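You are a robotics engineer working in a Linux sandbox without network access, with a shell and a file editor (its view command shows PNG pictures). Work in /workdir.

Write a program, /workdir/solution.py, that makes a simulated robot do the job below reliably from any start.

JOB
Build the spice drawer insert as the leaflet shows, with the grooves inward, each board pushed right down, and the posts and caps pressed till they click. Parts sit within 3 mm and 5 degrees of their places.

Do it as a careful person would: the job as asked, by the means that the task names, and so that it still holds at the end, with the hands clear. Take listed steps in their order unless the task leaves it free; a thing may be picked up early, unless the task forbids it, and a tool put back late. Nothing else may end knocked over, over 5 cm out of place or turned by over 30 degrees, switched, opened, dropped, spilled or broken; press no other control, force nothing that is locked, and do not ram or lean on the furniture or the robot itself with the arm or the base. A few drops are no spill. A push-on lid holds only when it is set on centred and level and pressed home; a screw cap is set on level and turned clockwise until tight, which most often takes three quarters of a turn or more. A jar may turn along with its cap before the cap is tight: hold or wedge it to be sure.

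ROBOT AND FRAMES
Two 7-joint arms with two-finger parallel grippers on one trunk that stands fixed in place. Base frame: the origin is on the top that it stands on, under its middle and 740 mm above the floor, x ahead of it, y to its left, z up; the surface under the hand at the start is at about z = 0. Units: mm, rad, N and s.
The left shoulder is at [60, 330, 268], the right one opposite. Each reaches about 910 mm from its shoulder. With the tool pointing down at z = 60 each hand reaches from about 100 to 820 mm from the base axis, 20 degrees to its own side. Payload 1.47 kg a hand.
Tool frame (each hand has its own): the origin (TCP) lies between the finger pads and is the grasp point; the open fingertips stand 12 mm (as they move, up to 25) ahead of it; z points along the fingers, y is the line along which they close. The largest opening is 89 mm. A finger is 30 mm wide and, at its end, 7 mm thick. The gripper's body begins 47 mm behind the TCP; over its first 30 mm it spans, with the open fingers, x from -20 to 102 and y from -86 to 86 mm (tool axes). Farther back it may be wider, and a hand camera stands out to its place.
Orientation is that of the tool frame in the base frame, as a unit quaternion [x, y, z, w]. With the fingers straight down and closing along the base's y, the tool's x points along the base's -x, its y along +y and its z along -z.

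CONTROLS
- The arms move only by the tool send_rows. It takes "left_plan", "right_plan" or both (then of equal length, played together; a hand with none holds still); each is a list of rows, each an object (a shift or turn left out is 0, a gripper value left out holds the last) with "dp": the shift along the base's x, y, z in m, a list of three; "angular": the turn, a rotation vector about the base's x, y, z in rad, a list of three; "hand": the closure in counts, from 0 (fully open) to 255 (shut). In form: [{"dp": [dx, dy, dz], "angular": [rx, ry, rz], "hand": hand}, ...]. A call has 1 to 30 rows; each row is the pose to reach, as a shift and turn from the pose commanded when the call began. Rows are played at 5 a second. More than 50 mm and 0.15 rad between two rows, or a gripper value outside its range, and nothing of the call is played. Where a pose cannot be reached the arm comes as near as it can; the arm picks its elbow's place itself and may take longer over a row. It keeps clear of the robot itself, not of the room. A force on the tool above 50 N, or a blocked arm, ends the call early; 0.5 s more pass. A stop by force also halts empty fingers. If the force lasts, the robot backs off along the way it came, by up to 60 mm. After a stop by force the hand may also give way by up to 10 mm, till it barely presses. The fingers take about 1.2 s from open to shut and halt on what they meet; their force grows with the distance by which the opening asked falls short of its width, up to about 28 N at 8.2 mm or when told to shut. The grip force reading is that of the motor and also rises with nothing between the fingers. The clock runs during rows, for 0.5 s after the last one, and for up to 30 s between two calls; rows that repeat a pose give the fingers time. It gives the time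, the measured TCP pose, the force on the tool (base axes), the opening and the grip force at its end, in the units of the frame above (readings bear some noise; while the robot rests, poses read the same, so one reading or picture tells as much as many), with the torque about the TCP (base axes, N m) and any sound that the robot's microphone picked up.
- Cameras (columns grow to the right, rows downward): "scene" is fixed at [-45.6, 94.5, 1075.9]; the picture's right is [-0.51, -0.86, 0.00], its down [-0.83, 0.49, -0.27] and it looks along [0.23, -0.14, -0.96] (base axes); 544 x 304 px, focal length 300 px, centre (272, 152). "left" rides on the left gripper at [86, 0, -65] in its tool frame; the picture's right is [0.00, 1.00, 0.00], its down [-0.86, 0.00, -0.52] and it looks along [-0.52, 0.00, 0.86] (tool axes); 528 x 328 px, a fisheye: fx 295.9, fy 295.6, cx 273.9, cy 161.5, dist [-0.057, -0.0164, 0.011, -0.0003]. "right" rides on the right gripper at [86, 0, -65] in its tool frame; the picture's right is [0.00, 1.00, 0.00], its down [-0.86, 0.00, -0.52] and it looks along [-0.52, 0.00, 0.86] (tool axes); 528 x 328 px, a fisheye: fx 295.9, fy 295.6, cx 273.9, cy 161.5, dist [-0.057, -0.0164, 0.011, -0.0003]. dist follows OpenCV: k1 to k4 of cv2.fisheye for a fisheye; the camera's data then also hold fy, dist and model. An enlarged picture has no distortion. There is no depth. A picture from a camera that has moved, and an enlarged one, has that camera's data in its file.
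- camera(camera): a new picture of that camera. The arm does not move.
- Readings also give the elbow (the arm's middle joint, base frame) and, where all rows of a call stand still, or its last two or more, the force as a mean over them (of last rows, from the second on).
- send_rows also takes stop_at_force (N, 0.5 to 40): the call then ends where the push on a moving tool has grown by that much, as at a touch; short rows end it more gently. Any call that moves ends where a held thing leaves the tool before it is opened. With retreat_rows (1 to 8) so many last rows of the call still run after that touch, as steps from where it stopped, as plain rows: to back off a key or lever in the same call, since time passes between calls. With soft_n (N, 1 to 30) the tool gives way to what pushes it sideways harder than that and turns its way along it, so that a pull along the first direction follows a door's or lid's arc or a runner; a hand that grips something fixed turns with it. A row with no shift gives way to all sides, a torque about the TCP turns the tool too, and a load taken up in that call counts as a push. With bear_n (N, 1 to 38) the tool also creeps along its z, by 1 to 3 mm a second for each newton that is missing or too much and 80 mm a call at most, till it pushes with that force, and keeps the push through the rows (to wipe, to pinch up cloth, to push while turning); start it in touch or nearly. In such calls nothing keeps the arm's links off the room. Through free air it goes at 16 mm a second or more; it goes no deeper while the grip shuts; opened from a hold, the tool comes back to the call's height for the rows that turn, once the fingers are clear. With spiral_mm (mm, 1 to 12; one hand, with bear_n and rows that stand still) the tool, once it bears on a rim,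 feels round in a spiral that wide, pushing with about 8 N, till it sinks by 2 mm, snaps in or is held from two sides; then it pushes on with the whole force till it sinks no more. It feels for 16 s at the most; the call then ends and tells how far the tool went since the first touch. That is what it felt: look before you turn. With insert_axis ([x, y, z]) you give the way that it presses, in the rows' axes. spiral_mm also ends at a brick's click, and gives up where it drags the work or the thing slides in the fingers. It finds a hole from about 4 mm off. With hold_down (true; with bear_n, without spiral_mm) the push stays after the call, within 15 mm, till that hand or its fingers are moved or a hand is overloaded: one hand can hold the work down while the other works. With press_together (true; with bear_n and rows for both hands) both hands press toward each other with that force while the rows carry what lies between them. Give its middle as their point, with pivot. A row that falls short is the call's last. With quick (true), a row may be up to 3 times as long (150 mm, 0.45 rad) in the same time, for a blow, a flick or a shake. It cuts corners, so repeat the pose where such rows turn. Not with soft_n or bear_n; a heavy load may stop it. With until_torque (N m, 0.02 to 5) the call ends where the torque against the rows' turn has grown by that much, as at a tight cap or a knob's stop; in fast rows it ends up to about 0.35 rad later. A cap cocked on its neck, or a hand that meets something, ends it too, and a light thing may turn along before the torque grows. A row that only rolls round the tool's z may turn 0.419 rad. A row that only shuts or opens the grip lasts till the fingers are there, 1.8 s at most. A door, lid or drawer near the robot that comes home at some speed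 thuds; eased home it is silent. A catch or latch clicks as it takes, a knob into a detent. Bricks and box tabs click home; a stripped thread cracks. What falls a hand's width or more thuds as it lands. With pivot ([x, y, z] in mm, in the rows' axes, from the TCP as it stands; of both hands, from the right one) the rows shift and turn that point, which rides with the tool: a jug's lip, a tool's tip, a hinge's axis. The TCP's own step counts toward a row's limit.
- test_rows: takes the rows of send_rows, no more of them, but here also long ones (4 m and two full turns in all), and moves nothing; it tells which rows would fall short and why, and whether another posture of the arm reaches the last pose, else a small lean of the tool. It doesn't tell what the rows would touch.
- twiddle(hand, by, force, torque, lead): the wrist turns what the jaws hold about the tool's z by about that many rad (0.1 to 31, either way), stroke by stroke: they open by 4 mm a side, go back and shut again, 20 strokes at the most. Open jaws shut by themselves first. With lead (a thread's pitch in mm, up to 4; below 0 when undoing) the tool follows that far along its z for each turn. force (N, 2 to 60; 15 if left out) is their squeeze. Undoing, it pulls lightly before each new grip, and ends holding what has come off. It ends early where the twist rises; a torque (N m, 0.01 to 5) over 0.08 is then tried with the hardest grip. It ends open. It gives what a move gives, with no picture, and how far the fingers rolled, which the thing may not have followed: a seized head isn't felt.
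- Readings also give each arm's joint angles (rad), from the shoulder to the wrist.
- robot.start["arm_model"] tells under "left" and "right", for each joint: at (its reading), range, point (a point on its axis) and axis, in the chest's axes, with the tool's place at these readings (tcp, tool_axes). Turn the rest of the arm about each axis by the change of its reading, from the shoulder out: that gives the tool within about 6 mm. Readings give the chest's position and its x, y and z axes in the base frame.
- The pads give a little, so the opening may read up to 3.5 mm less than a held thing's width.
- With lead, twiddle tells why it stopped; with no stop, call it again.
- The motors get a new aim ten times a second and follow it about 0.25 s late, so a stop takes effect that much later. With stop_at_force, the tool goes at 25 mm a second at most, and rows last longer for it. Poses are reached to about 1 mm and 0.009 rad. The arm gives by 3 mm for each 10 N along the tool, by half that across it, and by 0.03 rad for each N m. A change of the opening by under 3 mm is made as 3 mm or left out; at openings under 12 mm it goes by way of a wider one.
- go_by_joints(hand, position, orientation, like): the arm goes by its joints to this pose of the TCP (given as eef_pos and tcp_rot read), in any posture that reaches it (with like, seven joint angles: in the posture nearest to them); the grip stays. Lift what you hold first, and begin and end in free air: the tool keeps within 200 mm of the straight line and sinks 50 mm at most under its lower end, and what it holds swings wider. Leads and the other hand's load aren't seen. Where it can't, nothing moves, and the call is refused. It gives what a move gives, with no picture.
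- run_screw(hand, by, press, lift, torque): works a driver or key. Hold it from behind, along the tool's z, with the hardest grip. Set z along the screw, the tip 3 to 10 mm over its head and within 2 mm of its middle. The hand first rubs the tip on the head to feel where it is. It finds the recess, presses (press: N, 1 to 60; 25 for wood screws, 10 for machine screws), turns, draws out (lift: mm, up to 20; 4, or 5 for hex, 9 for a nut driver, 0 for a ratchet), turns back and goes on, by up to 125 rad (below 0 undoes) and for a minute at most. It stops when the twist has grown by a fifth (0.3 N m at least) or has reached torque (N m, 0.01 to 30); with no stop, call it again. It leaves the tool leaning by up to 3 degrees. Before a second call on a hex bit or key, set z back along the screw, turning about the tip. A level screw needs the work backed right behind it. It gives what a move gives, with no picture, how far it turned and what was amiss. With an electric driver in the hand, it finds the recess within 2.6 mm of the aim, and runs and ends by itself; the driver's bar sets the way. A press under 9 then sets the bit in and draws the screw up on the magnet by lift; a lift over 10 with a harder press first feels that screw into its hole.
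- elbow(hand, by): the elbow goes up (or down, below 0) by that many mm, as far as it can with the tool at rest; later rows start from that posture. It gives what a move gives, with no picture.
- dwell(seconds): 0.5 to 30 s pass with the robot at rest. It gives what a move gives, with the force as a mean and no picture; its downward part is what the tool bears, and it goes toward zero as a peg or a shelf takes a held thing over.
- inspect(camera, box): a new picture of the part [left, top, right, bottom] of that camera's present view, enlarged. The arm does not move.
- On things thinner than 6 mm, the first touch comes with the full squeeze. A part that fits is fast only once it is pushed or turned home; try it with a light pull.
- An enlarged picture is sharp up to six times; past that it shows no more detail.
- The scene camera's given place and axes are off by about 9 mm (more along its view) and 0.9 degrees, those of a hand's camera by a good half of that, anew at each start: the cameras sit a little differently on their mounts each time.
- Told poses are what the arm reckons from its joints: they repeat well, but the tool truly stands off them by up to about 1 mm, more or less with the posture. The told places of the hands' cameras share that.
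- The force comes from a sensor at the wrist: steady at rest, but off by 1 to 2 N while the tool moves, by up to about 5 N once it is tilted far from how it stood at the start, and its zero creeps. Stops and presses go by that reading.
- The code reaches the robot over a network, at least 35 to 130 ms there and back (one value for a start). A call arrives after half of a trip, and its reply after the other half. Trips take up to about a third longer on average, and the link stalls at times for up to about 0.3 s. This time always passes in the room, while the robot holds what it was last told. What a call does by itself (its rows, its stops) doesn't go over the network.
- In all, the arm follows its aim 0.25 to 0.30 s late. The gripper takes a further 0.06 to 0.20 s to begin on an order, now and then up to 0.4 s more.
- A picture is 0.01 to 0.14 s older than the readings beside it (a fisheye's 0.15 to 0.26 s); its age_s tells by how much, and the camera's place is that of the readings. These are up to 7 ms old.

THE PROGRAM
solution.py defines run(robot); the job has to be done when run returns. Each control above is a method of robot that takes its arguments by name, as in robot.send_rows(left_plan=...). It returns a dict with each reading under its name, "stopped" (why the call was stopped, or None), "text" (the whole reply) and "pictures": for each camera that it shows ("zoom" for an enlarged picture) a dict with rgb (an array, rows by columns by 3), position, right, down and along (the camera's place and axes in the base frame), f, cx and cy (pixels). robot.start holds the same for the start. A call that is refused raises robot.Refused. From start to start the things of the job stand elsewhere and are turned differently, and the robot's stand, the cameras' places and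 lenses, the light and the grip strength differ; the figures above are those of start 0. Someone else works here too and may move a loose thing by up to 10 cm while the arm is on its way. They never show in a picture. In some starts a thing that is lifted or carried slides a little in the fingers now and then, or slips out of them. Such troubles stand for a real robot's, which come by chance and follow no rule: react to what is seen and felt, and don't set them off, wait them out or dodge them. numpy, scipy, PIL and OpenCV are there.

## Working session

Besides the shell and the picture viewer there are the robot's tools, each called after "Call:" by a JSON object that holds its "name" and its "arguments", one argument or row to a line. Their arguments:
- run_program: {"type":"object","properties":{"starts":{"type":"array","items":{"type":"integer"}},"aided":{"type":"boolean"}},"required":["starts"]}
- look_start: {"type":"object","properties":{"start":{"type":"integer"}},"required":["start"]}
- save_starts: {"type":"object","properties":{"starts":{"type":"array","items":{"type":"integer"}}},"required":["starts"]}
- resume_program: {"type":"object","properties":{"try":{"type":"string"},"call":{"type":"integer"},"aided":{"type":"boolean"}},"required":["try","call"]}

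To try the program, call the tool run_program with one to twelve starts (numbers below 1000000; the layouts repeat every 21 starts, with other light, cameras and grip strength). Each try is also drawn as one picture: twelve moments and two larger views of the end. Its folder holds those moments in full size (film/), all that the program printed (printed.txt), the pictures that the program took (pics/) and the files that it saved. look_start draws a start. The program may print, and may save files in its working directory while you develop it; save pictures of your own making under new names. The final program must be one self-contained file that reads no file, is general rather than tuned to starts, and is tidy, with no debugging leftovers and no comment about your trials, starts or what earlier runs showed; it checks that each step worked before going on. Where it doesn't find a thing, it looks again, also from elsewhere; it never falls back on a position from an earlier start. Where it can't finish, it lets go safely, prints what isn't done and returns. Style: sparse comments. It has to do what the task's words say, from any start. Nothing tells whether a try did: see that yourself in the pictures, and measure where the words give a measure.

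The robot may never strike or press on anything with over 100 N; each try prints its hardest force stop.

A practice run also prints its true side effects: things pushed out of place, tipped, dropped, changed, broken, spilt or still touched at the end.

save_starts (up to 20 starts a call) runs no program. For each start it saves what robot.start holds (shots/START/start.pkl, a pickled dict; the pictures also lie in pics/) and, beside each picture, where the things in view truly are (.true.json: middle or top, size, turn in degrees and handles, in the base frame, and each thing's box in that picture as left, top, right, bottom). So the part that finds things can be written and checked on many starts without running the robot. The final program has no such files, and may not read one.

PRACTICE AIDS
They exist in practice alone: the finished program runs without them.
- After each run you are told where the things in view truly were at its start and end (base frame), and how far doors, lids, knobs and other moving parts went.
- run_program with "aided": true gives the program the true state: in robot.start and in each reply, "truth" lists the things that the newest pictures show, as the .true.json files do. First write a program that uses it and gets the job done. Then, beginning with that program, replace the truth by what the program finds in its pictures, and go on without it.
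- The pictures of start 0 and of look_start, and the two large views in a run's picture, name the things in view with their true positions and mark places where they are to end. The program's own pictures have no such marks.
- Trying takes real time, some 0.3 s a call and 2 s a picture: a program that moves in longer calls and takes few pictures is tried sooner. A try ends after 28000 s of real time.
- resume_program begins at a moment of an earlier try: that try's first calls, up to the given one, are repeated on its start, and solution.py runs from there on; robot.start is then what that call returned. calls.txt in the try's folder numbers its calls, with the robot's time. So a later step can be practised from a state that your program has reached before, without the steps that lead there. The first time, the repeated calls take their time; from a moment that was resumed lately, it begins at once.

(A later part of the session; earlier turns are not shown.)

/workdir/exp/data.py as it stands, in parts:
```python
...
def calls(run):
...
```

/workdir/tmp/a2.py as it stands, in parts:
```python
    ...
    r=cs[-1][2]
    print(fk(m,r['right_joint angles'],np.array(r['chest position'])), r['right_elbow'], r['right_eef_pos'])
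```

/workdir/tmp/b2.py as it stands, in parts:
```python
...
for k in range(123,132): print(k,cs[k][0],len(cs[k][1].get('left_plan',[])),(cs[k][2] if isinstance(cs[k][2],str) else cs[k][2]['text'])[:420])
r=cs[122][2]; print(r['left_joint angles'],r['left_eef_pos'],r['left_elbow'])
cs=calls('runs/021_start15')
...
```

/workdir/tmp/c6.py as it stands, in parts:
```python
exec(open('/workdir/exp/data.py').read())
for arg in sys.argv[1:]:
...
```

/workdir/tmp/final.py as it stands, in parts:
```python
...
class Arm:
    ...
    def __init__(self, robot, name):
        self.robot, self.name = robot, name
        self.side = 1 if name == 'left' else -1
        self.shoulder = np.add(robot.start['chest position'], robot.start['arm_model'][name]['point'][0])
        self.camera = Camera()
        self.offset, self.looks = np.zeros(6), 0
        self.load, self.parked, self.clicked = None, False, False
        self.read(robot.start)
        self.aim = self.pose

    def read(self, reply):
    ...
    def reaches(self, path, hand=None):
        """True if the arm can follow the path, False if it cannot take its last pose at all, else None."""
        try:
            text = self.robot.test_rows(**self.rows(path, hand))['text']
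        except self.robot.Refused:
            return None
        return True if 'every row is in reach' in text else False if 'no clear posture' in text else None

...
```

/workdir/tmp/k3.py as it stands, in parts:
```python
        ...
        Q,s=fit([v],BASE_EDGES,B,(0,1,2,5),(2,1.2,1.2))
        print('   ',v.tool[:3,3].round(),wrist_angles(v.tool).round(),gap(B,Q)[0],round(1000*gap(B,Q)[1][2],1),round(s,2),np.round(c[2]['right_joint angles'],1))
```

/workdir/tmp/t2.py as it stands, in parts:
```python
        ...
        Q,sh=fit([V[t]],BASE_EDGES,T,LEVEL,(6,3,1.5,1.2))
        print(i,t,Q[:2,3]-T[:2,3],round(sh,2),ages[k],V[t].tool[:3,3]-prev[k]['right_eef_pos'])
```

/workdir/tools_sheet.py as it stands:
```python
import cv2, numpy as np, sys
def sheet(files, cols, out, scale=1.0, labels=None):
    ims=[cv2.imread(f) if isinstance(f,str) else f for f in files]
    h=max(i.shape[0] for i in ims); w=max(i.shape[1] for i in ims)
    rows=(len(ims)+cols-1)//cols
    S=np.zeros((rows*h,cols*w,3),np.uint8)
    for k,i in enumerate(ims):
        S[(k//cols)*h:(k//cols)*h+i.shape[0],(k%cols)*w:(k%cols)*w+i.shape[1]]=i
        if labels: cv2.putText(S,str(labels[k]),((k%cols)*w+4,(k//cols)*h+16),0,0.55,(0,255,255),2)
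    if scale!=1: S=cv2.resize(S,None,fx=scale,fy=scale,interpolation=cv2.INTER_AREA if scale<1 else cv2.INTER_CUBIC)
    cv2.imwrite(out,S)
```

```bash
cd /workdir && cat exp/data.py | head -40; python - <<'E'
exec(open('/workdir/exp/data.py').read())
cs=calls('runs/072_start41')
for n in range(404,420):
    c=cs[n]
    print(n,c[0],{k:(len(v) if 'plan' in k else v) for k,v in c[1].items()})
    if isinstance(c[2],dict):
        r=c[2]
        if c[0]=='test_rows': print('    ',r['text'][:300].replace('\n',' | '))
        else: print('    L',r['left_eef_pos'],r['left_elbow'],r['left_joint angles'],'\n    R',r['right_eef_pos'],r['right_elbow'],r['right_joint angles'])
print(cs[417][2]['text'])
print(cs[0][2]['arm_model'])
E
```

```text
import sys,glob,pickle,time,os
sys.path.insert(0,'/workdir')
for _f in sorted(glob.glob('/workdir/src/*.py')): exec(compile(open(_f).read(),_f,'exec'))
from tools_sheet import sheet
np.set_printoptions(precision=2, suppress=True, linewidth=220)
def calls(run):
    f=open(run+'/calls.pkl','rb'); out=[]
    while True:
        try: c=pickle.load(f)
        except Exception: return out
        if c[0]=='skip': out+=[out[0]]*c[1]; continue
        if isinstance(c[2],dict):
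            if 'left_grip_width' in c[2]: last=c[2]
            else: c[2].update({k:v for k,v in last.items() if k.startswith(('left_','right_'))})
        out.append(c)
def pic(p): return dict(p,rgb=cv2.imdecode(p['rgb'],1))
def view_of(c,cams):
    n,kw,r=c; cam=kw['camera']; p=r['pictures'].get('zoom') or r['pictures'][cam]
    v=View(pic(p),cams[cam],r[cam+'_grip_width']); v.name=cam; v.truth=r.get('truth'); return v
TAGS='Rcal0 Rcal1 Rcal2 Rcal3 Rcal4 Rlong Rshort Rcap0 Rcap1 Lpost0 Lpost1 Lcal0 Lcal1 Lcal2'.split()
def survey(i):
    cs=calls(f'/workdir/runs/01{2 if i<10 else 3}_start{i}'); out={}; k=-1; cams={'left':Camera(),'right':Camera()}
    for c in cs:
        if c[0]=='camera': k+=1; out[TAGS[k]]=view_of(c,cams); out[TAGS[k]].zooms=[]
        if c[0]=='inspect': out[TAGS[k]].zooms.append(view_of(c,cams))
    return out
def truth(V,name):
    out={}
    for v in V.values():
        for t in v.truth:
            if t['name']==name: out[tuple(t['centre'])]=t
    return list(out.values())
def ortho(v,x0,x1,y0,y1,res,z=0,image=None):
    X,Y=np.meshgrid(np.arange(x1,x0,-res),np.arange(y1,y0,-res),indexing='ij')
    P=np.stack([X,Y,0*X+z],-1); uv=v.px(P)
    return v.sample(v.rgb if image is None else image,uv),v.inside(uv)&~hidden(v.eye,P,v.blockers,2),P
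def bgr(im): return np.ascontiguousarray(np.clip(im,0,255).astype(np.uint8)[...,::-1])
def draw(v,outline,T,scale=1,im=None,col=(0,0,255)):
    if im is None: im=cv2.resize(bgr(v.rgb),None,fx=scale,fy=scale,interpolation=cv2.INTER_CUBIC)
    for u in v.px(apply(T,outline.P)):
404 test_rows {'left_plan': 20}
     every row is in reach
405 send_rows {'left_plan': 18}
    L [291.0, -227.8, 92.8] [167.1, 193.8, 510.0] [0.794, 0.454, 0.372, 2.049, -0.023, 0.291, -0.386] 
    R [288.7, -510.1, 330.3] [-91.0, -323.1, 524.9] [-0.164, -0.696, -0.346, 2.306, -0.218, 1.504, -1.297]
406 send_rows {'left_plan': 18}
    L [291.4, -263.1, 106.7] [0.1, 62.0, 384.1] [1.857, 1.004, -0.342, 1.62, 1.613, -0.808, -0.581] 
    R [288.6, -510.1, 330.3] [-91.0, -323.1, 524.9] [-0.164, -0.696, -0.346, 2.306, -0.218, 1.504, -1.297]
407 elbow {'hand': 'left', 'by': 300}
    L [291.5, -262.7, 106.3] [27.1, 59.9, 389.2] [1.724, 0.979, -0.168, 1.621, 1.496, -0.92, -0.572] 
    R [288.6, -510.1, 330.3] [-91.0, -323.1, 524.9] [-0.164, -0.696, -0.346, 2.306, -0.218, 1.504, -1.297]
408 send_rows {'left_plan': 14, 'stop_at_force': 2.5}
    L [291.2, -263.4, 64.1] [26.0, 47.9, 358.9] [1.719, 1.086, -0.162, 1.578, 1.461, -0.927, -0.492] 
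    R [288.7, -510.1, 330.3] [-91.0, -323.1, 524.9] [-0.164, -0.696, -0.346, 2.306, -0.218, 1.504, -1.297]
409 send_rows {'left_plan': 1}
    L [291.2, -263.4, 64.1] [26.0, 47.9, 358.9] [1.719, 1.086, -0.162, 1.578, 1.461, -0.927, -0.492] 
    R [288.7, -510.1, 330.3] [-91.0, -323.1, 524.9] [-0.164, -0.696, -0.346, 2.306, -0.218, 1.504, -1.297]
410 send_rows {'left_plan': 5}
    L [291.0, -263.0, 129.6] [31.0, 67.0, 404.1] [1.71, 0.92, -0.147, 1.634, 1.51, -0.929, -0.627] 
    R [288.7, -510.1, 330.3] [-91.0, -323.1, 524.9] [-0.164, -0.696, -0.346, 2.306, -0.218, 1.504, -1.297]
411 test_rows {'left_plan': 29}
     left hand would fall short: row 25, 26, 27, 28, 29 (row 25: joint 6, 7 at its end (1 is at the shoulder); short by 32.0 mm and 0.052 rad; another posture of the arm reaches the last pose)
412 test_rows {'left_plan': 30}
     left hand would fall short: row 1, 2, 3, 4, 5, 6, 7, 24, 25, 26, 27, 28, 29, 30 (row 1: the arm would meet the other arm; short by 13.0 mm and 0.0 rad; another posture of the arm reaches the last pose)
413 test_rows {'left_plan': 24}
     left hand would fall short: row 20, 21, 22, 23, 24 (row 20: joint 6, 7 at its end (1 is at the shoulder); short by 21.0 mm and 0.052 rad; another posture of the arm reaches the last pose)
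414 test_rows {'left_plan': 30}
     left hand would fall short: row 1, 2, 3, 4, 5, 6, 7, 8, 21, 22, 23, 24, 25, 26, 27, 28, 29, 30 (row 1: the arm would meet the other arm; short by 13.0 mm and 0.0 rad; another posture of the arm reaches the last pose)
415 test_rows {'left_plan': 30}
     left hand would fall short: row 1, 2, 3, 4, 5, 6, 18, 19, 20, 21, 22, 23, 24, 25, 26, 27, 28, 29, 30 (row 1: the arm would meet the other arm; short by 13.0 mm and 0.0 rad; another posture of the arm reaches the last pose)
416 send_rows {'left_plan': 17}
    L [291.0, -263.1, 129.5] [31.0, 67.0, 404.1] [1.71, 0.922, -0.147, 1.634, 1.51, -0.929, -0.627] 
    R [288.7, -510.1, 330.3] [-91.0, -323.1, 524.9] [-0.164, -0.696, -0.346, 2.306, -0.218, 1.504, -1.297]
417 go_by_joints {'hand': 'left', 'position': [330.0, 330.0, 360.0], 'like': [0, -0.4, 0, 2.0, 0, 1.5, -1.57], 'orientation': [-0.7071067811865475, 0.7071067811865477, 0.0, 0.0]}
    L [326.6, -271.0, 108.4] [73.0, 80.0, 430.0] [1.531, 0.82, -0.051, 1.726, 1.372, -0.71, -0.979] 
    R [288.2, -510.4, 330.5] [-91.1, -322.9, 524.1] [-0.164, -0.696, -0.346, 2.306, -0.218, 1.504, -1.299]
418 test_rows {'left_plan': 30}
     left hand would fall short: row 1, 2, 25, 26, 27, 28, 29, 30 (row 1: the arm would meet the other arm; short by 19.0 mm and 0.0 rad; another posture of the arm reaches the last pose)
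419 test_rows {'left_plan': 30}
     left hand would fall short: row 1, 2, 3, 4, 5, 6, 7, 8, 9, 23, 24, 25, 26, 27, 28, 29, 30 (row 1: the arm would meet the other arm; short by 19.0 mm and 0.0 rad; another posture of the arm reaches the last pose)
t: 484.6
left_eef_pos: [326.6, -271.0, 108.4]
left_tcp_rot: [0.79, -0.376, 0.479, 0.077]
left_ft_force: [0.3, -1.6, 3.3]
left_wrist_torque: [-0.02, -0.02, 0.04]
left_grip_width: 31.9
left_grip_force: 0.0
left_joint angles: [1.531, 0.82, -0.051, 1.726, 1.372, -0.71, -0.979]
left_elbow: [73.0, 80.0, 430.0]
right_eef_pos: [288.2, -510.4, 330.5]
right_tcp_rot: [0.905, 0.425, 0.001, -0.001]
right_ft_force: [0.2, 0.4, 0.6]
right_wrist_torque: [-0.07, 0.01, 0.01]
right_grip_width: 87.0
right_grip_force: 0.2
right_joint angles: [-0.164, -0.696, -0.346, 2.306, -0.218, 1.504, -1.299]
right_elbow: [-91.1, -322.9, 524.1]
the left wrist leant on something, up to 30 N
chest position: [-0.0, -0.1, 268.0]
chest axes: [[1.0, 0.0, 0.0], [0.0, 1.0, 0.0], [0.0, 0.0, 1.0]]
stops so far: 1
stopped (right hand): the arm was blocked (upper arm on the other arm); the commanded pose is now the measured one
{'left': {'at': [0.84456, -0.27629, -0.17837, 2.008, -0.04782, 1.40359, -2.45934], 'range': [[-3.05433, 3.05433], [-2.02458, 2.05949], [-3.05433, 3.05433], [-0.05236, 3.15905], [-3.05433, 3.05433], [-1.65806, 3.10669], [-3.05433, 3.05433]], 'point': [[60.0, 330.0, 0.0], [60.0, 330.0, 0.0], [6.9, 389.8, 281.9], [46.9, 358.8, 296.0], [321.7, 141.1, 316.1], [321.7, 141.1, 316.1], [380.9, 93.0, 219.3]], 'axis': [[0.0, 0.0, -1.0], [0.7477, 0.6641, 0.0], [0.1811, -0.2039, -0.9621], [0.6224, 0.7812, -0.0484], [-0.7665, 0.6209, 0.1642], [0.6293, 0.7772, -0.0012], [-0.001, 0.0024, 1.0]], 'slides': [False, False, False, False, False, False, False], 'tcp': [381.0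, 92.7, 69.5], 'tool_axes': [[-1.0, -0.0017, -0.001], [-0.0017, 1.0, -0.0024], [0.001, -0.0024, -1.0]]}, 'right': {'at': [1.27618, -0.49114, -1.00339, 2.1773, -0.42848, 1.27269, -2.67664], 'range': [[-3.05433, 3.05433], [-2.02458, 2.05949], [-3.05433, 3.05433], [-0.05236, 3.15905], [-3.05433, 3.05433], [-1.65806, 3.10669], [-3.05433, 3.05433]], 'point': [[60.0, -330.0, 0.0], [60.0, -330.0, 0.0], [19.9, -462.2, 258.4], [69.5, -451.3, 271.7], [395.0, -324.0, 238.2], [395.0, -324.0, 238.2], [462.9, -289.8, 141.2]], 'axis': [[0.0, 0.0, 1.0], [-0.9569, 0.2903, 0.0], [-0.1369, -0.4513, 0.8818], [-0.2984, 0.8676, 0.3977], [0.8541, 0.4287, -0.2944], [-0.4484, 0.8938, 0.0007], [-0.001, 0.0003, -1.0]], 'slides': [False, False, False, False, False, False, False], 'tcp': [462.7, -289.8, -8.6], 'tool_axes': [[-1.0, 0.0, 0.001], [0.0, 1.0, 0.0003], [-0.001, 0.0003, -1.0]]}}
```

```bash
cd /workdir && for f in runs/049*/log.txt runs/06[25]*/log.txt runs/072*/log.txt; do grep -H "leant" $f | cut -c6-170; done; echo; echo "out of reach kinds:"; cat runs/049*/log.txt runs/06[25]*/log.txt runs/072*/log.txt | grep "out of reach" | sed -E 's/^[0-9]+ [0-9]+s +//; s/out of reach, approached as far as the arm can: row [0-9, row]+//; s/\(row [0-9]+: //; s/;.*//' | sort | uniq -c | sort -rn
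```

```text
072_start41/log.txt:417 485s     the left wrist leant on something, up to 30 N
072_start41/log.txt:425 488s     the right upper arm leant on something, up to 8 N

out of reach kinds:
     86 left hand 
     74 right hand 
     26 left hand joint 6, 7 at its end (1 is at the shoulder)
     13 left hand joint 1, 5 at its end (1 is at the shoulder)
      8 right hand joint 6, 7 at its end (1 is at the shoulder)
      5 left hand the arm would meet the other arm
      4 right hand the arm would meet the other arm
      4 left hand the arm would meet the robot's body
      2 right hand the arm would meet the robot's body
      2 right hand joint 5, 7 at its end (1 is at the shoulder)
      2 left hand joint 6 at its end (1 is at the shoulder)
      1 right hand joint 5, 6 at its end (1 is at the shoulder)
      1 left hand joint 5, 6 at its end (1 is at the shoulder)
```

```bash
cd /workdir && cat > tmp/jumps.py <<'E'
exec(open('/workdir/exp/data.py').read())
import collections
for d in sorted(glob.glob('runs/049*')+glob.glob('runs/06[25]*')+glob.glob('runs/072*')):
    cs=calls(d); prev=None
    for n,c in enumerate(cs):
        if c[0]=='go_by_joints' and n>6:
            a=c[1]['hand']; r=c[2]
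            print(d[5:],n,a,'from',prev[a+'_eef_pos'],np.round(prev[a+'_joint angles'],1),'->',(r if isinstance(r,str) else (r['stopped'] or '')+('LEANT' if 'leant' in r['text'] else ''))[:90])
        if isinstance(c[2],dict): prev=c[2]
E
python tmp/jumps.py | cut -c1-200
```

```text
049_start42 161 left from [319.5, 398.8, 301.6] [ 1.6 -1.2 -0.8  2.2  2.3 -1.7 -3.1] -> 
049_start42 217 left from [331.0, 331.2, 359.5] [-0.5 -0.7  0.3  2.3  0.2  1.6 -1.8] -> 
049_start42 292 left from [306.2, 372.1, 296.3] [ 1.6 -1.  -0.9  2.2  2.4 -1.7 -3.1] -> 
049_start42 352 left from [330.8, 330.9, 360.0] [-0.5 -0.7  0.3  2.2  0.2  1.6 -1.8] -> 
049_start42 768 right from [330.0, -329.9, 360.4] [-1.8  1.1  2.5  2.2 -0.6  1.9 -0.7] -> 
049_start43 114 left from [329.7, 329.0, 359.6] [-1.2 -0.4  0.9  1.9 -2.9 -1.5  1.2] -> 
049_start43 169 right from [330.9, -330.0, 360.0] [-0.4 -0.7  0.2  2.3  0.2  1.6 -1.8] -> 
049_start43 228 left from [330.1, 329.8, 359.5] [-1.  -0.3  0.8  1.9 -2.9 -1.5  1.3] -> 
049_start44 134 right from [330.1, -331.4, 359.3] [-1.6  1.2  2.5  2.2 -0.7  2.  -0.6] -> 
049_start44 259 right from [329.8, -331.3, 359.5] [-1.9  1.   2.5  2.2 -0.5  1.8 -0.9] -> 
049_start44 316 left from [329.3, 329.8, 359.6] [ 0.6 -0.8 -0.3  2.3 -0.2  1.6 -1.3] -> 
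049_start44 547 left from [321.4, 376.6, 296.7] [ 1.6 -1.2 -0.8  2.2  2.3 -1.7 -3.1] -> 
049_start44 1546 right from [378.0, -443.5, 277.2] [-1.5  1.   2.   2.   2.2 -1.7 -3.1] -> 
049_start44 1808 left from [329.8, 328.7, 359.7] [ 1.1 -1.  -0.6  2.2 -0.5  1.8 -0.9] -> 
049_start44 1928 right from [385.7, -475.6, 360.5] [ 1.6 -0.6 -1.4  1.6  2.5 -1.7 -2.8] -> 
049_start44 2165 right from [384.3, -458.5, 352.1] [-1.5  0.7  1.8  1.7  2.5 -1.7 -3.1] -> 
049_start44 2192 left from [330.3, 330.1, 360.0] [ 2.5  0.8 -2.7  2.2  0.3  1.6 -1.9] -> 
049_start44 2263 left from [330.1, 330.1, 359.8] [ 1.3 -1.1 -0.6  2.2 -0.6  1.9 -0.8] -> 
049_start44 2266 left from [329.9, 329.3, 360.1] [ 0.  -0.7 -0.   2.3 -0.   1.6 -1.6] -> 
049_start44 2391 right from [383.5, -482.9, 360.7] [-1.5  0.6  1.7  1.6  2.5 -1.7 -2.7] -> 
049_start44 2558 right from [283.0, -449.7, 360.6] [ 1.1 -0.7 -0.9  2.   2.6 -1.7 -3.1] -> 
049_start44 2634 right from [381.8, -451.5, 321.2] [-1.5  0.8  1.9  1.8  2.4 -1.7 -3.1] -> 
049_start44 2761 left from [329.4, 329.0, 359.5] [ 0.1 -0.7 -0.   2.3 -0.   1.6 -1.5] -> 
049_start44 2764 left from [329.3, 329.6, 359.4] [ 0.  -0.7 -0.   2.3 -0.   1.6 -1.6] -> 
049_start44 2771 right from [330.2, -331.1, 359.7] [ 0.1 -0.7 -0.1  2.3 -0.1  1.6 -1.5] -> 
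049_start44 2774 right from [330.2, -330.0, 360.7] [ 0.  -0.7 -0.   2.3 -0.   1.6 -1.6] -> 
049_start44 2806 left from [329.5, 329.1, 359.5] [ 0.2 -0.7 -0.1  2.3 -0.1  1.6 -1.5] -> 
049_start44 2809 left from [329.4, 330.0, 359.3] [ 0.  -0.7 -0.   2.3 -0.   1.6 -1.5] -> 
049_start44 2816 right from [330.5, -330.5, 360.1] [ 0.9 -0.9 -0.5  2.2 -0.4  1.7 -1.1] -> 
049_start44 2819 right from [330.1, -330.7, 360.9] [ 0.  -0.7 -0.   2.3 -0.   1.6 -1.6] -> 
049_start44 2828 left from [329.6, 329.4, 359.8] [ 0.  -0.7 -0.   2.3 -0.   1.6 -1.5] -> 
049_start44 2961 right from [384.8, -479.4, 360.1] [-1.5  0.5  1.7  1.6  2.6 -1.6 -2.8] -> 
049_start44 3163 left from [329.6, 329.6, 359.1] [-1.  -0.3  0.8  1.9 -2.9 -1.5  1.3] -> 
049_start44 3212 right from [383.3, -456.3, 336.2] [-1.5  0.7  1.9  1.7  2.4 -1.7 -3.1] -> 
049_start44 3270 left from [-36.2, 226.0, 359.8] [ 2.5 -1.   0.5  2.5 -0.4  1.9  1.9] -> 
049_start45 62 left from [330.5, 329.3, 359.5] [-2.4  0.8  2.7  2.2 -0.3  1.7 -1.1] -> 
049_start45 188 right from [330.3, -330.0, 360.2] [-2.4  0.8  2.7  2.2 -0.3  1.6 -1.2] -> 
049_start45 369 left from [329.1, 330.3, 359.7] [ 0.  -0.7 -0.   2.3 -0.   1.6 -1.6] -> 
049_start46 61 left from [329.5, 331.0, 359.4] [-2.4  0.8  2.7  2.2 -0.3  1.7 -1.1] -> 
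049_start46 137 left from [329.3, 331.0, 359.2] [-2.3  0.9  2.6  2.2 -0.4  1.7 -1.1] -> 
049_start46 365 right from [330.0, -330.5, 362.0] [ 0.1 -0.7 -0.1  2.3 -0.1  1.6 -1.5] -> 
049_start46 387 right from [329.7, -329.5, 361.7] [ 0.  -0.7 -0.   2.3 -0.   1.6 -1.6] -> 
049_start46 462 right from [329.0, -330.0, 362.6] [ 0.1 -0.7 -0.1  2.3 -0.   1.6 -1.5] -> 
049_start46 481 right from [329.7, -330.5, 362.0] [ 0.1 -0.7 -0.   2.2 -0.   1.6 -1.5] -> 
049_start46 1000 right from [329.0, -329.5, 363.0] [-1.7  1.2  2.5  2.2 -0.6  1.9 -0.7] -> 
049_start47 61 left from [330.9, 329.3, 359.7] [-2.4  0.8  2.7  2.2 -0.3  1.7 -1.1] -> 
049_start47 118 left from [330.4, 328.9, 359.5] [-2.3  0.8  2.7  2.2 -0.4  1.7 -1.1] -> 
049_start47 411 left from [360.0, 199.0, 329.3] [ 1.9  0.3 -1.7  1.8 -2.9 -1.4  1.7] -> it found no way there; nothing moved
049_start47 444 left from [330.8, 328.6, 359.3] [ 1.7  0.5 -2.2  1.9 -2.8 -1.5  1. ] -> it found no way there; nothing moved
049_start47 512 left from [330.3, 329.2, 359.2] [ 1.7  0.5 -2.2  1.9 -2.8 -1.5  1. ] -> it found no way there; nothing moved
049_start47 517 left from [330.2, 329.5, 359.0] [ 1.7  0.5 -2.2  1.9 -2.8 -1.5  1. ] -> 
049_start48 194 left from [329.8, 329.4, 359.5] [-1.  -0.3  0.8  1.9 -2.9 -1.5  1.3] -> 
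049_start48 431 right from [329.1, -330.9, 360.3] [-2.4  0.8  2.7  2.2 -0.3  1.7 -1.2] -> 
049_start48 504 right from [329.4, -330.6, 360.6] [-2.4  0.8  2.7  2.2 -0.3  1.7 -1.2] -> 
049_start48 538 left from [318.5, 397.2, 301.4] [ 1.6 -1.2 -0.8  2.2  2.3 -1.7 -3.1] -> 
049_start48 985 right from [328.5, -330.6, 359.9] [-2.1  0.9  2.6  2.2 -0.5  1.8 -1. ] -> 
049_start48 1017 left from [329.7, 329.8, 359.9] [-1.  -0.3  0.8  1.9 -2.9 -1.5  1.3] -> 
049_start49 62 left from [331.5, 329.1, 360.3] [-2.3  0.8  2.7  2.2 -0.4  1.7 -1.1] -> 
049_start49 138 left from [329.9, 328.9, 359.3] [-2.2  0.9  2.6  2.2 -0.4  1.7 -1.1] -> 
049_start49 199 left from [330.7, 329.5, 359.3] [-2.3  0.8  2.7  2.2 -0.4  1.7 -1.1] -> 
049_start49 296 left from [330.4, 329.5, 358.9] [-1.2 -0.4  0.9  1.9 -2.8 -1.5  1.2] -> 
049_start49 425 right from [360.0, -200.7, 330.0] [ 1.  -0.6 -0.4  2.2 -0.2  1.5 -0.9] -> 
049_start50 403 left from [329.9, 330.0, 359.7] [ 0.4 -0.7 -0.3  2.3 -0.2  1.6 -1.4] -> 
049_start50 446 left from [329.6, 329.8, 359.5] [-1.6  1.2  2.5  2.2 -0.7  2.  -0.6] -> 
049_start50 478 left from [329.4, 329.1, 359.6] [-1.  -0.3  0.8  1.9 -2.9 -1.5  1.3] -> 
049_start50 781 right from [359.9, -201.1, 330.4] [ 0.5 -0.5 -0.1  2.2 -0.   1.4 -1.1] -> 
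049_start51 115 left from [329.9, 328.9, 359.4] [-1.2 -0.4  0.9  1.9 -2.8 -1.5  1.2] -> 
049_start51 184 left from [330.2, 329.0, 359.6] [-1.2 -0.4  0.9  1.9 -2.9 -1.5  1.2] -> it found no way there; nothing moved
049_start51 245 right from [330.3, -329.8, 360.1] [-2.4  0.8  2.7  2.2 -0.3  1.7 -1.1] -> 
049_start51 250 left from [330.4, 330.1, 359.2] [-1.2 -0.4  0.9  1.9 -2.9 -1.5  1.2] -> 
049_start51 279 left from [329.9, 329.1, 359.3] [-1.2 -0.4  0.9  1.9 -2.9 -1.5  1.2] -> 
049_start51 353 right from [330.0, -330.4, 359.9] [-0.2 -0.7  0.1  2.3  0.1  1.6 -1.7] -> 
049_start51 377 right from [330.2, -330.3, 359.8] [ 0.  -0.7 -0.   2.3 -0.   1.6 -1.6] -> 
049_start57 149 right from [330.5, -329.7, 360.3] [-2.3  0.8  2.7  2.2 -0.4  1.7 -1.1] -> 
049_start57 265 left from [314.6, 226.8, 325.7] [ 2.2 -1.1 -0.8  2.1  2.4 -1.7 -3.1] -> 
049_start57 314 right from [330.0, -330.4, 359.8] [ 0.1 -0.7 -0.   2.3 -0.   1.6 -1.5] -> 
049_start57 327 right from [330.0, -330.3, 360.9] [ 0.  -0.7 -0.   2.3 -0.   1.6 -1.6] -> 
049_start58 187 left from [330.5, 329.5, 358.9] [-2.3  0.9  2.6  2.2 -0.4  1.7 -1.1] -> 
049_start58 252 left from [329.9, 330.2, 359.3] [-2.3  0.9  2.6  2.2 -0.4  1.7 -1.1] -> 
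049_start58 342 right from [330.3, -330.3, 360.3] [-2.8  0.7  2.9  2.3 -0.2  1.6 -1.4] -> 
049_start58 395 right from [360.7, -200.5, 330.7] [ 0.1 -0.5  0.2  2.2  0.1  1.4 -1.3] -> 
062_start52 295 left from [330.1, 330.8, 359.7] [ 1.2 -1.  -0.6  2.2 -0.6  1.8 -0.8] -> 
062_start53 270 left from [359.1, 199.3, 330.2] [ 2.   0.1 -1.7  1.8 -3.1 -1.4  1.9] -> it found no way there; nothing moved
062_start53 307 left from [329.3, 329.7, 359.8] [ 1.8  0.5 -2.2  1.9 -2.8 -1.5  1.1] -> 
062_start53 559 left from [329.5, 329.6, 359.2] [ 0.5 -0.7 -0.3  2.3 -0.2  1.6 -1.3] -> 
062_start53 700 left from [329.4, 329.7, 359.7] [ 0.5 -0.8 -0.3  2.3 -0.2  1.6 -1.3] -> 
062_start53 822 right from [239.2, -79.0, 360.2] [ 1.4 -0.7  0.   2.4  2.5 -0.9 -2.2] -> 
062_start53 852 right from [329.3, -329.8, 360.5] [-1.  -0.3  0.8  1.9 -2.9 -1.5  1.3] -> 
062_start54 62 left from [331.1, 329.6, 360.1] [-2.3  0.8  2.7  2.2 -0.3  1.7 -1.1] -> 
062_start54 173 left from [330.1, 329.6, 359.4] [-1.  -0.3  0.8  1.9 -2.9 -1.5  1.3] -> 
062_start54 307 right from [330.7, -330.4, 360.0] [-1.6  1.2  2.5  2.2 -0.7  2.  -0.7] -> 
062_start55 154 left from [328.8, 329.5, 359.0] [-1.  -0.3  0.8  1.9 -2.9 -1.5  1.3] -> 
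062_start55 306 left from [329.3, 329.9, 358.9] [ 1.2 -1.  -0.6  2.2 -0.5  1.8 -0.8] -> 
062_start55 365 left from [329.5, 329.6, 359.2] [ 1.2 -1.  -0.6  2.2 -0.5  1.8 -0.9] -> 
062_start56 108 right from [329.1, -331.2, 359.8] [-2.   1.   2.5  2.2 -0.5  1.8 -0.9] -> 
062_start56 200 right from [329.2, -329.8, 359.6] [-1.7  1.2  2.5  2.2 -0.7  2.  -0.7] -> 
062_start56 660 right from [328.7, -331.0, 360.1] [-1.7  1.2  2.5  2.2 -0.6  2.  -0.7] -> 
062_start56 709 right from [328.7, -330.2, 360.3] [-1.7  1.1  2.5  2.2 -0.6  1.9 -0.7] -> 
062_start59 119 left from [329.8, 329.5, 359.6] [-2.3  0.8  2.7  2.2 -0.4  1.7 -1.1] -> 
062_start59 167 right from [329.8, -331.2, 360.6] [-0.5 -0.2  0.4  1.9 -3.1 -1.5  1.5] -> 
062_start59 226 left from [329.3, 329.8, 359.2] [-1.  -0.3  0.8  1.9 -2.9 -1.5  1.3] -> 
062_start59 585 left from [459.9, 179.9, 329.7] [-0.5 -0.3  0.8  1.9  0.2  1.4  2.3] -> 
062_start60 133 left from [329.7, 330.4, 359.9] [-1.2 -0.4  0.9  1.9 -2.8 -1.5  1.2] -> 
062_start60 202 left from [330.3, 330.3, 359.7] [-0.5 -0.2  0.4  1.9 -3.1 -1.5  1.5] -> 
062_start60 265 left from [330.3, 330.6, 359.5] [-2.4  0.8  2.7  2.2 -0.3  1.7 -1.1] -> 
062_start60 653 left from [329.8, 330.2, 359.8] [ 0.2 -0.7 -0.1  2.3 -0.1  1.6 -1.5] -> 
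062_start60 734 right from [339.3, 144.6, 253.4] [-0.6  1.5  1.5  2.5  3.1  0.9 -3.1] -> 
062_start60 1413 right from [202.2, -299.5, 359.9] [-0.6 -0.6  1.   2.2  2.9 -1.7 -1.1] -> 
062_start60 1579 left from [329.8, 330.3, 359.9] [-0.4 -0.7  0.2  2.3  0.1  1.6 -1.8] -> 
062_start60 1660 right from [329.3, -328.1, 360.2] [ 0.  -0.7 -0.   2.3 -0.   1.6 -1.6] -> 
062_start60 1663 right from [329.2, -328.2, 360.2] [ 0.  -0.7 -0.   2.3 -0.   1.6 -1.6] -> 
062_start60 1670 left from [330.0, 330.3, 359.7] [ 0.1 -0.7 -0.   2.3 -0.   1.6 -1.5] -> 
062_start60 1673 left from [329.9, 330.1, 359.6] [ 0.  -0.7 -0.   2.3 -0.   1.6 -1.6] -> 
062_start60 1680 right from [329.4, -328.7, 360.0] [ 0.  -0.7 -0.   2.3 -0.   1.6 -1.6] -> 
062_start60 1683 right from [329.2, -329.0, 360.5] [ 0.  -0.7 -0.   2.3 -0.   1.6 -1.6] -> 
062_start60 1690 left from [330.6, 330.7, 359.7] [ 0.  -0.7 -0.   2.3 -0.   1.6 -1.6] -> 
062_start60 1693 left from [329.4, 330.5, 359.5] [ 0.  -0.7 -0.   2.3 -0.   1.6 -1.5] -> 
062_start60 1700 right from [329.8, -328.1, 360.6] [ 0.  -0.7 -0.   2.3 -0.   1.6 -1.5] -> 
062_start60 1703 right from [329.8, -329.0, 360.0] [ 0.  -0.7 -0.   2.3 -0.   1.6 -1.5] -> 
062_start60 1710 left from [330.9, 329.9, 360.1] [ 0.  -0.7 -0.   2.3 -0.   1.6 -1.6] -> 
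062_start60 1713 left from [330.3, 331.2, 359.7] [ 0.  -0.7 -0.   2.3 -0.   1.6 -1.6] -> 
062_start60 1720 left from [330.2, 331.2, 359.6] [ 0.  -0.7 -0.   2.3 -0.   1.6 -1.6] -> 
062_start61 146 left from [330.9, 329.2, 359.6] [-1.6  1.2  2.5  2.2 -0.7  2.  -0.6] -> 
062_start61 410 right from [360.4, -199.5, 330.1] [ 1.3 -0.7 -0.6  2.2 -0.4  1.5 -0.8] -> 
062_start61 1030 right from [161.3, -227.8, 360.3] [-0.3 -0.8  1.   2.2  3.  -1.7 -1.3] -> 
062_start70 62 left from [330.8, 328.9, 359.7] [-2.3  0.8  2.7  2.2 -0.3  1.7 -1.1] -> 
062_start70 159 left from [330.9, 329.9, 359.6] [-1.  -0.3  0.8  1.9 -2.9 -1.5  1.3] -> 
062_start70 272 left from [330.2, 331.1, 359.6] [-0.  -0.7  0.   2.3  0.   1.6 -1.6] -> 
062_start70 346 right from [304.6, -87.0, 360.2] [ 2.8 -0.6 -1.3  1.6  2.6 -1.7 -2.8] -> 
062_start70 424 left from [330.6, 330.0, 359.3] [ 0.  -0.7 -0.   2.3 -0.   1.6 -1.6] -> 
062_start70 615 left from [330.3, 330.2, 359.4] [-1.2 -0.4  0.9  1.9 -2.9 -1.5  1.2] -> 
062_start70 760 right from [329.9, -329.8, 360.7] [-1.8  1.1  2.5  2.2 -0.6  1.9 -0.7] -> 
062_start70 786 right from [330.5, -329.9, 359.6] [-2.7  0.7  2.8  2.2 -0.2  1.6 -1.3] -> 
062_start70 935 right from [360.1, -199.9, 330.4] [ 0.2 -0.5  0.1  2.2  0.1  1.4 -1.2] -> 
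062_start70 1634 left from [331.2, 329.5, 359.7] [ 1.2 -1.  -0.6  2.2 -0.5  1.8 -0.9] -> 
062_start70 1783 right from [340.1, 144.3, 251.2] [-0.6  1.5  1.5  2.5  3.1  0.9 -3.1] -> 
062_start70 2049 right from [312.5, -276.4, 299.1] [ 2.  -1.1 -0.9  2.2  2.4 -1.7 -3.1] -> 
062_start70 2215 left from [330.5, 329.5, 359.9] [ 0.1 -0.7 -0.1  2.3 -0.1  1.6 -1.5] -> 
062_start70 2329 left from [330.2, 331.3, 359.4] [ 0.1 -0.7 -0.   2.3 -0.   1.6 -1.5] -> 
062_start70 2453 left from [331.0, 330.2, 359.4] [-0.  -0.7  0.   2.3  0.   1.6 -1.6] -> 
062_start71 268 right from [329.4, -329.0, 360.0] [-1.9  1.   2.5  2.2 -0.5  1.8 -0.9] -> 
062_start71 356 left from [313.7, 229.5, 326.1] [ 2.2 -1.1 -0.8  2.1  2.4 -1.7 -3.1] -> 
062_start71 1279 right from [359.4, -199.4, 330.6] [ 0.1 -0.5  0.3  2.2  0.1  1.4 -1.3] -> 
062_start71 1314 right from [359.9, -199.9, 330.8] [ 0.1 -0.5  0.3  2.2  0.1  1.4 -1.3] -> 
062_start71 1585 right from [358.7, -199.7, 330.8] [ 0.2 -0.5  0.2  2.2  0.1  1.4 -1.2] -> 
062_start71 1620 right from [359.2, -199.6, 329.7] [ 0.1 -0.5  0.3  2.2  0.1  1.4 -1.3] -> 
062_start71 1630 right from [328.0, -329.8, 359.7] [ 0.2 -0.7 -0.1  2.3 -0.1  1.6 -1.5] -> 
062_start78 145 right from [330.3, -328.5, 360.2] [-2.3  0.8  2.7  2.2 -0.3  1.7 -1.1] -> 
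062_start78 252 left from [317.1, 227.3, 325.7] [ 2.2 -1.1 -0.8  2.1  2.4 -1.7 -3.1] -> 
062_start78 298 left from [330.5, 330.9, 359.9] [ 1.3 -1.1 -0.6  2.2 -0.6  1.9 -0.8] -> 
062_start78 319 right from [329.2, -329.2, 360.6] [-0.1 -0.7  0.1  2.3  0.   1.6 -1.6] -> 
062_start78 333 right from [330.6, -328.7, 359.9] [ 0.  -0.7 -0.   2.3 -0.   1.6 -1.6] -> 
062_start78 399 right from [289.0, -261.7, 220.2] [-0.2  0.5  1.   2.   2.7 -1.7 -3.1] -> 
062_start79 167 left from [329.4, 329.8, 359.4] [ 0.4 -0.7 -0.2  2.3 -0.2  1.6 -1.4] -> 
062_start79 281 left from [329.9, 328.6, 359.2] [-2.2  0.9  2.6  2.2 -0.4  1.7 -1.1] -> 
062_start79 345 right from [330.5, -331.1, 360.3] [-2.2  0.9  2.6  2.2 -0.4  1.7 -1. ] -> 
062_start79 422 right from [359.7, -200.7, 330.3] [ 1.1 -0.6 -0.5  2.2 -0.3  1.5 -0.9] -> 
065_start20 340 left from [328.5, 329.7, 359.8] [ 0.4 -0.7 -0.3  2.3 -0.2  1.6 -1.3] -> 
065_start20 371 left from [291.7, -263.4, 148.4] [ 1.1  0.5  0.4  2.  -1.9  1.   2.4] -> 
065_start63 153 left from [317.2, 398.2, 301.3] [ 1.6 -1.2 -0.8  2.2  2.3 -1.7 -3.1] -> 
065_start63 281 left from [304.8, 372.5, 296.0] [ 1.6 -1.  -0.9  2.2  2.4 -1.7 -3.1] -> 
065_start64 112 left from [329.3, 329.3, 359.8] [-1.  -0.3  0.8  1.9 -2.9 -1.5  1.3] -> 
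065_start64 167 right from [328.8, -330.5, 359.4] [-0.4 -0.7  0.3  2.3  0.2  1.6 -1.8] -> 
065_start64 256 left from [329.5, 328.9, 360.0] [-1.  -0.3  0.8  1.9 -2.9 -1.5  1.3] -> 
065_start64 396 left from [329.2, 329.8, 360.1] [-1.1 -0.3  0.8  1.9 -2.9 -1.5  1.3] -> 
065_start64 434 right from [328.7, -330.6, 360.2] [-0.4 -0.7  0.2  2.3  0.2  1.6 -1.8] -> 
065_start65 214 left from [329.5, 330.0, 359.3] [ 1.3 -1.1 -0.6  2.2 -0.6  1.9 -0.8] -> 
065_start65 307 right from [330.5, -329.5, 360.1] [-1.9  1.   2.5  2.2 -0.6  1.8 -0.8] -> 
065_start66 62 left from [329.6, 329.9, 360.3] [-2.4  0.8  2.7  2.2 -0.3  1.7 -1.1] -> 
065_start66 124 right from [337.4, -188.7, 360.1] [ 0.4 -0.6  0.7  2.5  2.4 -0.9 -1.5] -> 
065_start66 268 left from [328.9, 330.6, 359.9] [ 1.3 -1.1 -0.6  2.2 -0.6  1.9 -0.8] -> 
065_start67 61 left from [329.2, 329.6, 359.2] [-2.4  0.8  2.7  2.2 -0.3  1.7 -1.1] -> 
065_start67 118 left from [329.4, 329.5, 359.5] [-2.3  0.9  2.6  2.2 -0.4  1.7 -1.1] -> 
065_start67 323 left from [328.5, 330.1, 359.8] [ 0.3 -0.7 -0.2  2.3 -0.1  1.6 -1.4] -> 
065_start68 112 left from [330.1, 330.6, 358.9] [-1.  -0.3  0.8  1.9 -2.9 -1.5  1.3] -> 
065_start68 234 left from [330.5, 330.5, 359.2] [-2.4  0.8  2.7  2.2 -0.3  1.7 -1.1] -> 
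065_start68 290 left from [320.1, 395.5, 301.8] [ 1.6 -1.2 -0.8  2.2  2.3 -1.7 -3.1] -> 
065_start69 402 left from [318.8, 225.4, 325.5] [ 2.2 -1.1 -0.8  2.1  2.4 -1.7 -3.1] -> 
065_start72 114 left from [329.1, 330.3, 359.7] [-1.1 -0.3  0.8  1.9 -2.9 -1.5  1.3] -> 
065_start72 186 left from [329.7, 330.4, 359.1] [-1.2 -0.4  0.9  1.9 -2.9 -1.5  1.2] -> 
065_start73 189 left from [330.6, 331.1, 359.2] [ 0.2 -0.7 -0.2  2.3 -0.1  1.6 -1.4] -> 
065_start73 232 left from [331.0, 329.8, 358.7] [-2.4  0.8  2.7  2.2 -0.3  1.7 -1.1] -> 
065_start73 318 left from [330.7, 330.8, 359.4] [ 1.3 -1.1 -0.6  2.2 -0.6  1.9 -0.8] -> 
065_start73 703 right from [330.8, -329.8, 360.4] [-1.6  1.2  2.5  2.2 -0.7  2.  -0.6] -> 
065_start73 756 right from [330.4, -329.4, 360.1] [-1.7  1.2  2.5  2.2 -0.6  2.  -0.7] -> 
065_start73 926 left from [330.7, 329.6, 359.1] [ 0.  -0.7 -0.   2.3 -0.   1.6 -1.6] -> 
065_start73 1005 left from [330.7, 329.7, 359.3] [ 0.1 -0.7 -0.   2.3 -0.   1.6 -1.5] -> 
065_start74 270 left from [359.7, 200.0, 329.2] [ 2.   0.1 -1.6  1.8 -3.1 -1.4  1.9] -> it found no way there; nothing moved
065_start74 307 left from [329.2, 330.0, 359.3] [ 1.8  0.4 -2.2  1.9 -2.8 -1.5  1.1] -> 
065_start75 62 left from [331.0, 329.0, 359.5] [-2.3  0.8  2.7  2.2 -0.3  1.7 -1.1] -> 
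065_start75 169 left from [329.5, 328.8, 359.5] [-1.  -0.3  0.8  1.9 -2.9 -1.5  1.3] -> 
065_start75 298 right from [331.5, -330.1, 360.9] [-2.4  0.8  2.7  2.2 -0.3  1.7 -1.1] -> 
072_start21 162 left from [317.5, 398.3, 301.6] [ 1.6 -1.2 -0.8  2.2  2.3 -1.7 -3.1] -> 
072_start39 62 left from [330.5, 329.3, 359.3] [-2.4  0.8  2.7  2.2 -0.3  1.7 -1.1] -> 
072_start39 139 left from [330.4, 330.6, 359.2] [-1.2 -0.4  0.9  1.9 -2.8 -1.5  1.2] -> 
072_start39 210 left from [329.8, 330.2, 359.8] [-1.  -0.3  0.8  1.9 -2.9 -1.5  1.3] -> 
072_start40 151 left from [330.2, 329.3, 359.5] [-1.2 -0.4  0.9  1.9 -2.9 -1.5  1.2] -> 
072_start40 311 right from [330.7, -330.6, 360.4] [ 2.4  0.8 -2.7  2.2  0.3  1.7 -2. ] -> 
072_start40 330 right from [360.9, -199.8, 329.8] [ 0.2 -0.5  0.1  2.2  0.1  1.4 -1.2] -> 
072_start41 387 left from [328.8, 331.1, 359.4] [ 0.8 -0.9 -0.5  2.2 -0.4  1.7 -1.1] -> 
072_start41 417 left from [291.0, -263.1, 129.5] [ 1.7  0.9 -0.1  1.6  1.5 -0.9 -0.6] -> stopped (right hand): the arm was blocked (upper arm on the other arm); the commanded pose
072_start41 786 right from [329.2, -329.5, 360.4] [-1.6  1.2  2.5  2.2 -0.7  2.  -0.6] -> 
072_start41 839 right from [328.7, -330.3, 360.0] [-1.7  1.2  2.5  2.2 -0.6  2.  -0.7] -> 
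072_start76 209 left from [330.7, 329.9, 359.2] [ 1.2 -1.  -0.6  2.2 -0.6  1.8 -0.8] -> 
072_start76 286 left from [330.8, 329.0, 359.6] [-1.  -0.3  0.8  1.9 -2.9 -1.5  1.3] -> 
072_start76 902 right from [210.5, -315.3, 338.7] [ 0.8 -0.4 -0.5  2.2  3.1 -1.7 -2.8] -> 
072_start77 110 right from [330.5, -329.9, 359.4] [-2.   1.   2.5  2.2 -0.5  1.8 -0.9] -> 
072_start77 196 right from [330.2, -329.9, 360.1] [-1.7  1.2  2.5  2.2 -0.7  2.  -0.6] -> 
072_start77 355 left from [309.4, -231.3, 145.8] [ 1.7  0.9 -0.2  1.6  1.7 -1.  -0.7] -> 
072_start77 683 right from [329.7, -330.2, 360.1] [-1.8  1.1  2.5  2.2 -0.6  1.9 -0.8] -> 
072_start80 112 left from [330.1, 329.6, 359.2] [-1.9  1.   2.5  2.2 -0.5  1.8 -0.8] -> 
072_start80 176 left from [329.3, 329.6, 359.2] [-1.  -0.3  0.8  1.9 -2.9 -1.5  1.3] -> 
072_start81 133 left from [329.6, 329.7, 358.9] [-1.2 -0.4  0.9  1.9 -2.9 -1.5  1.2] -> 
072_start81 200 left from [329.6, 330.3, 359.8] [-1.  -0.3  0.8  1.9 -2.9 -1.5  1.3] -> 
072_start82 155 left from [330.1, 328.6, 358.9] [-1.2 -0.4  0.9  1.9 -2.9 -1.5  1.2] -> 
072_start82 286 right from [332.2, -162.6, 159.9] [ 0.4  0.8  0.4  1.6  2.9 -1.7 -3.1] -> 
072_start82 414 right from [360.1, -201.4, 330.3] [ 0.3 -0.5  0.1  2.2  0.1  1.4 -1.2] -> 
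072_start83 335 left from [329.3, 330.1, 359.3] [ 0.8 -0.8 -0.5  2.2 -0.3  1.7 -1.1] -> 
072_start83 366 left from [290.4, -261.8, 145.4] [ 1.   0.5  0.4  2.  -1.9  1.1  2.4] -> 
072_start84 158 left from [329.7, 329.8, 359.4] [ 2.2  0.9 -2.6  2.2  0.4  1.7 -2.1] -> 
072_start84 258 right from [329.0, -330.7, 359.7] [ 0.7 -0.8 -0.4  2.2 -0.3  1.6 -1.2] -> 
072_start84 309 left from [317.5, 396.8, 302.9] [ 1.6 -1.2 -0.8  2.2  2.3 -1.7 -3.1] -> 
072_start84 470 right from [329.3, -330.6, 360.7] [ 0.1 -0.7 -0.1  2.3 -0.1  1.6 -1.5] -> 
072_start84 778 right from [328.5, -329.9, 360.7] [-1.9  1.   2.5  2.2 -0.5  1.8 -0.9] -> 
072_start84 1108 right from [329.4, -329.7, 359.9] [-2.7  0.7  2.9  2.3 -0.2  1.6 -1.4] -> 
072_start84 1232 right from [329.4, -329.6, 359.8] [-1.8  1.1  2.5  2.2 -0.6  1.9 -0.7] -> 
072_start85 114 left from [329.9, 329.4, 359.3] [-1.2 -0.4  0.9  1.9 -2.8 -1.5  1.2] -> 
072_start85 170 right from [330.1, -329.7, 359.9] [ 2.1  0.3 -2.3  1.9 -2.9 -1.5  1.3] -> it found no way there; nothing moved
072_start85 205 right from [330.0, -328.8, 360.1] [ 1.9  0.4 -2.3  1.9 -2.9 -1.5  1.2] -> 
072_start85 361 left from [329.9, 331.7, 359.5] [-2.   1.   2.5  2.2 -0.5  1.8 -0.9] -> 
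072_start85 684 right from [329.7, -329.7, 359.9] [-1.7  1.2  2.5  2.2 -0.6  1.9 -0.7] -> 
072_start85 733 right from [330.0, -330.2, 360.2] [-1.9  1.1  2.5  2.2 -0.6  1.8 -0.8] -> 
```

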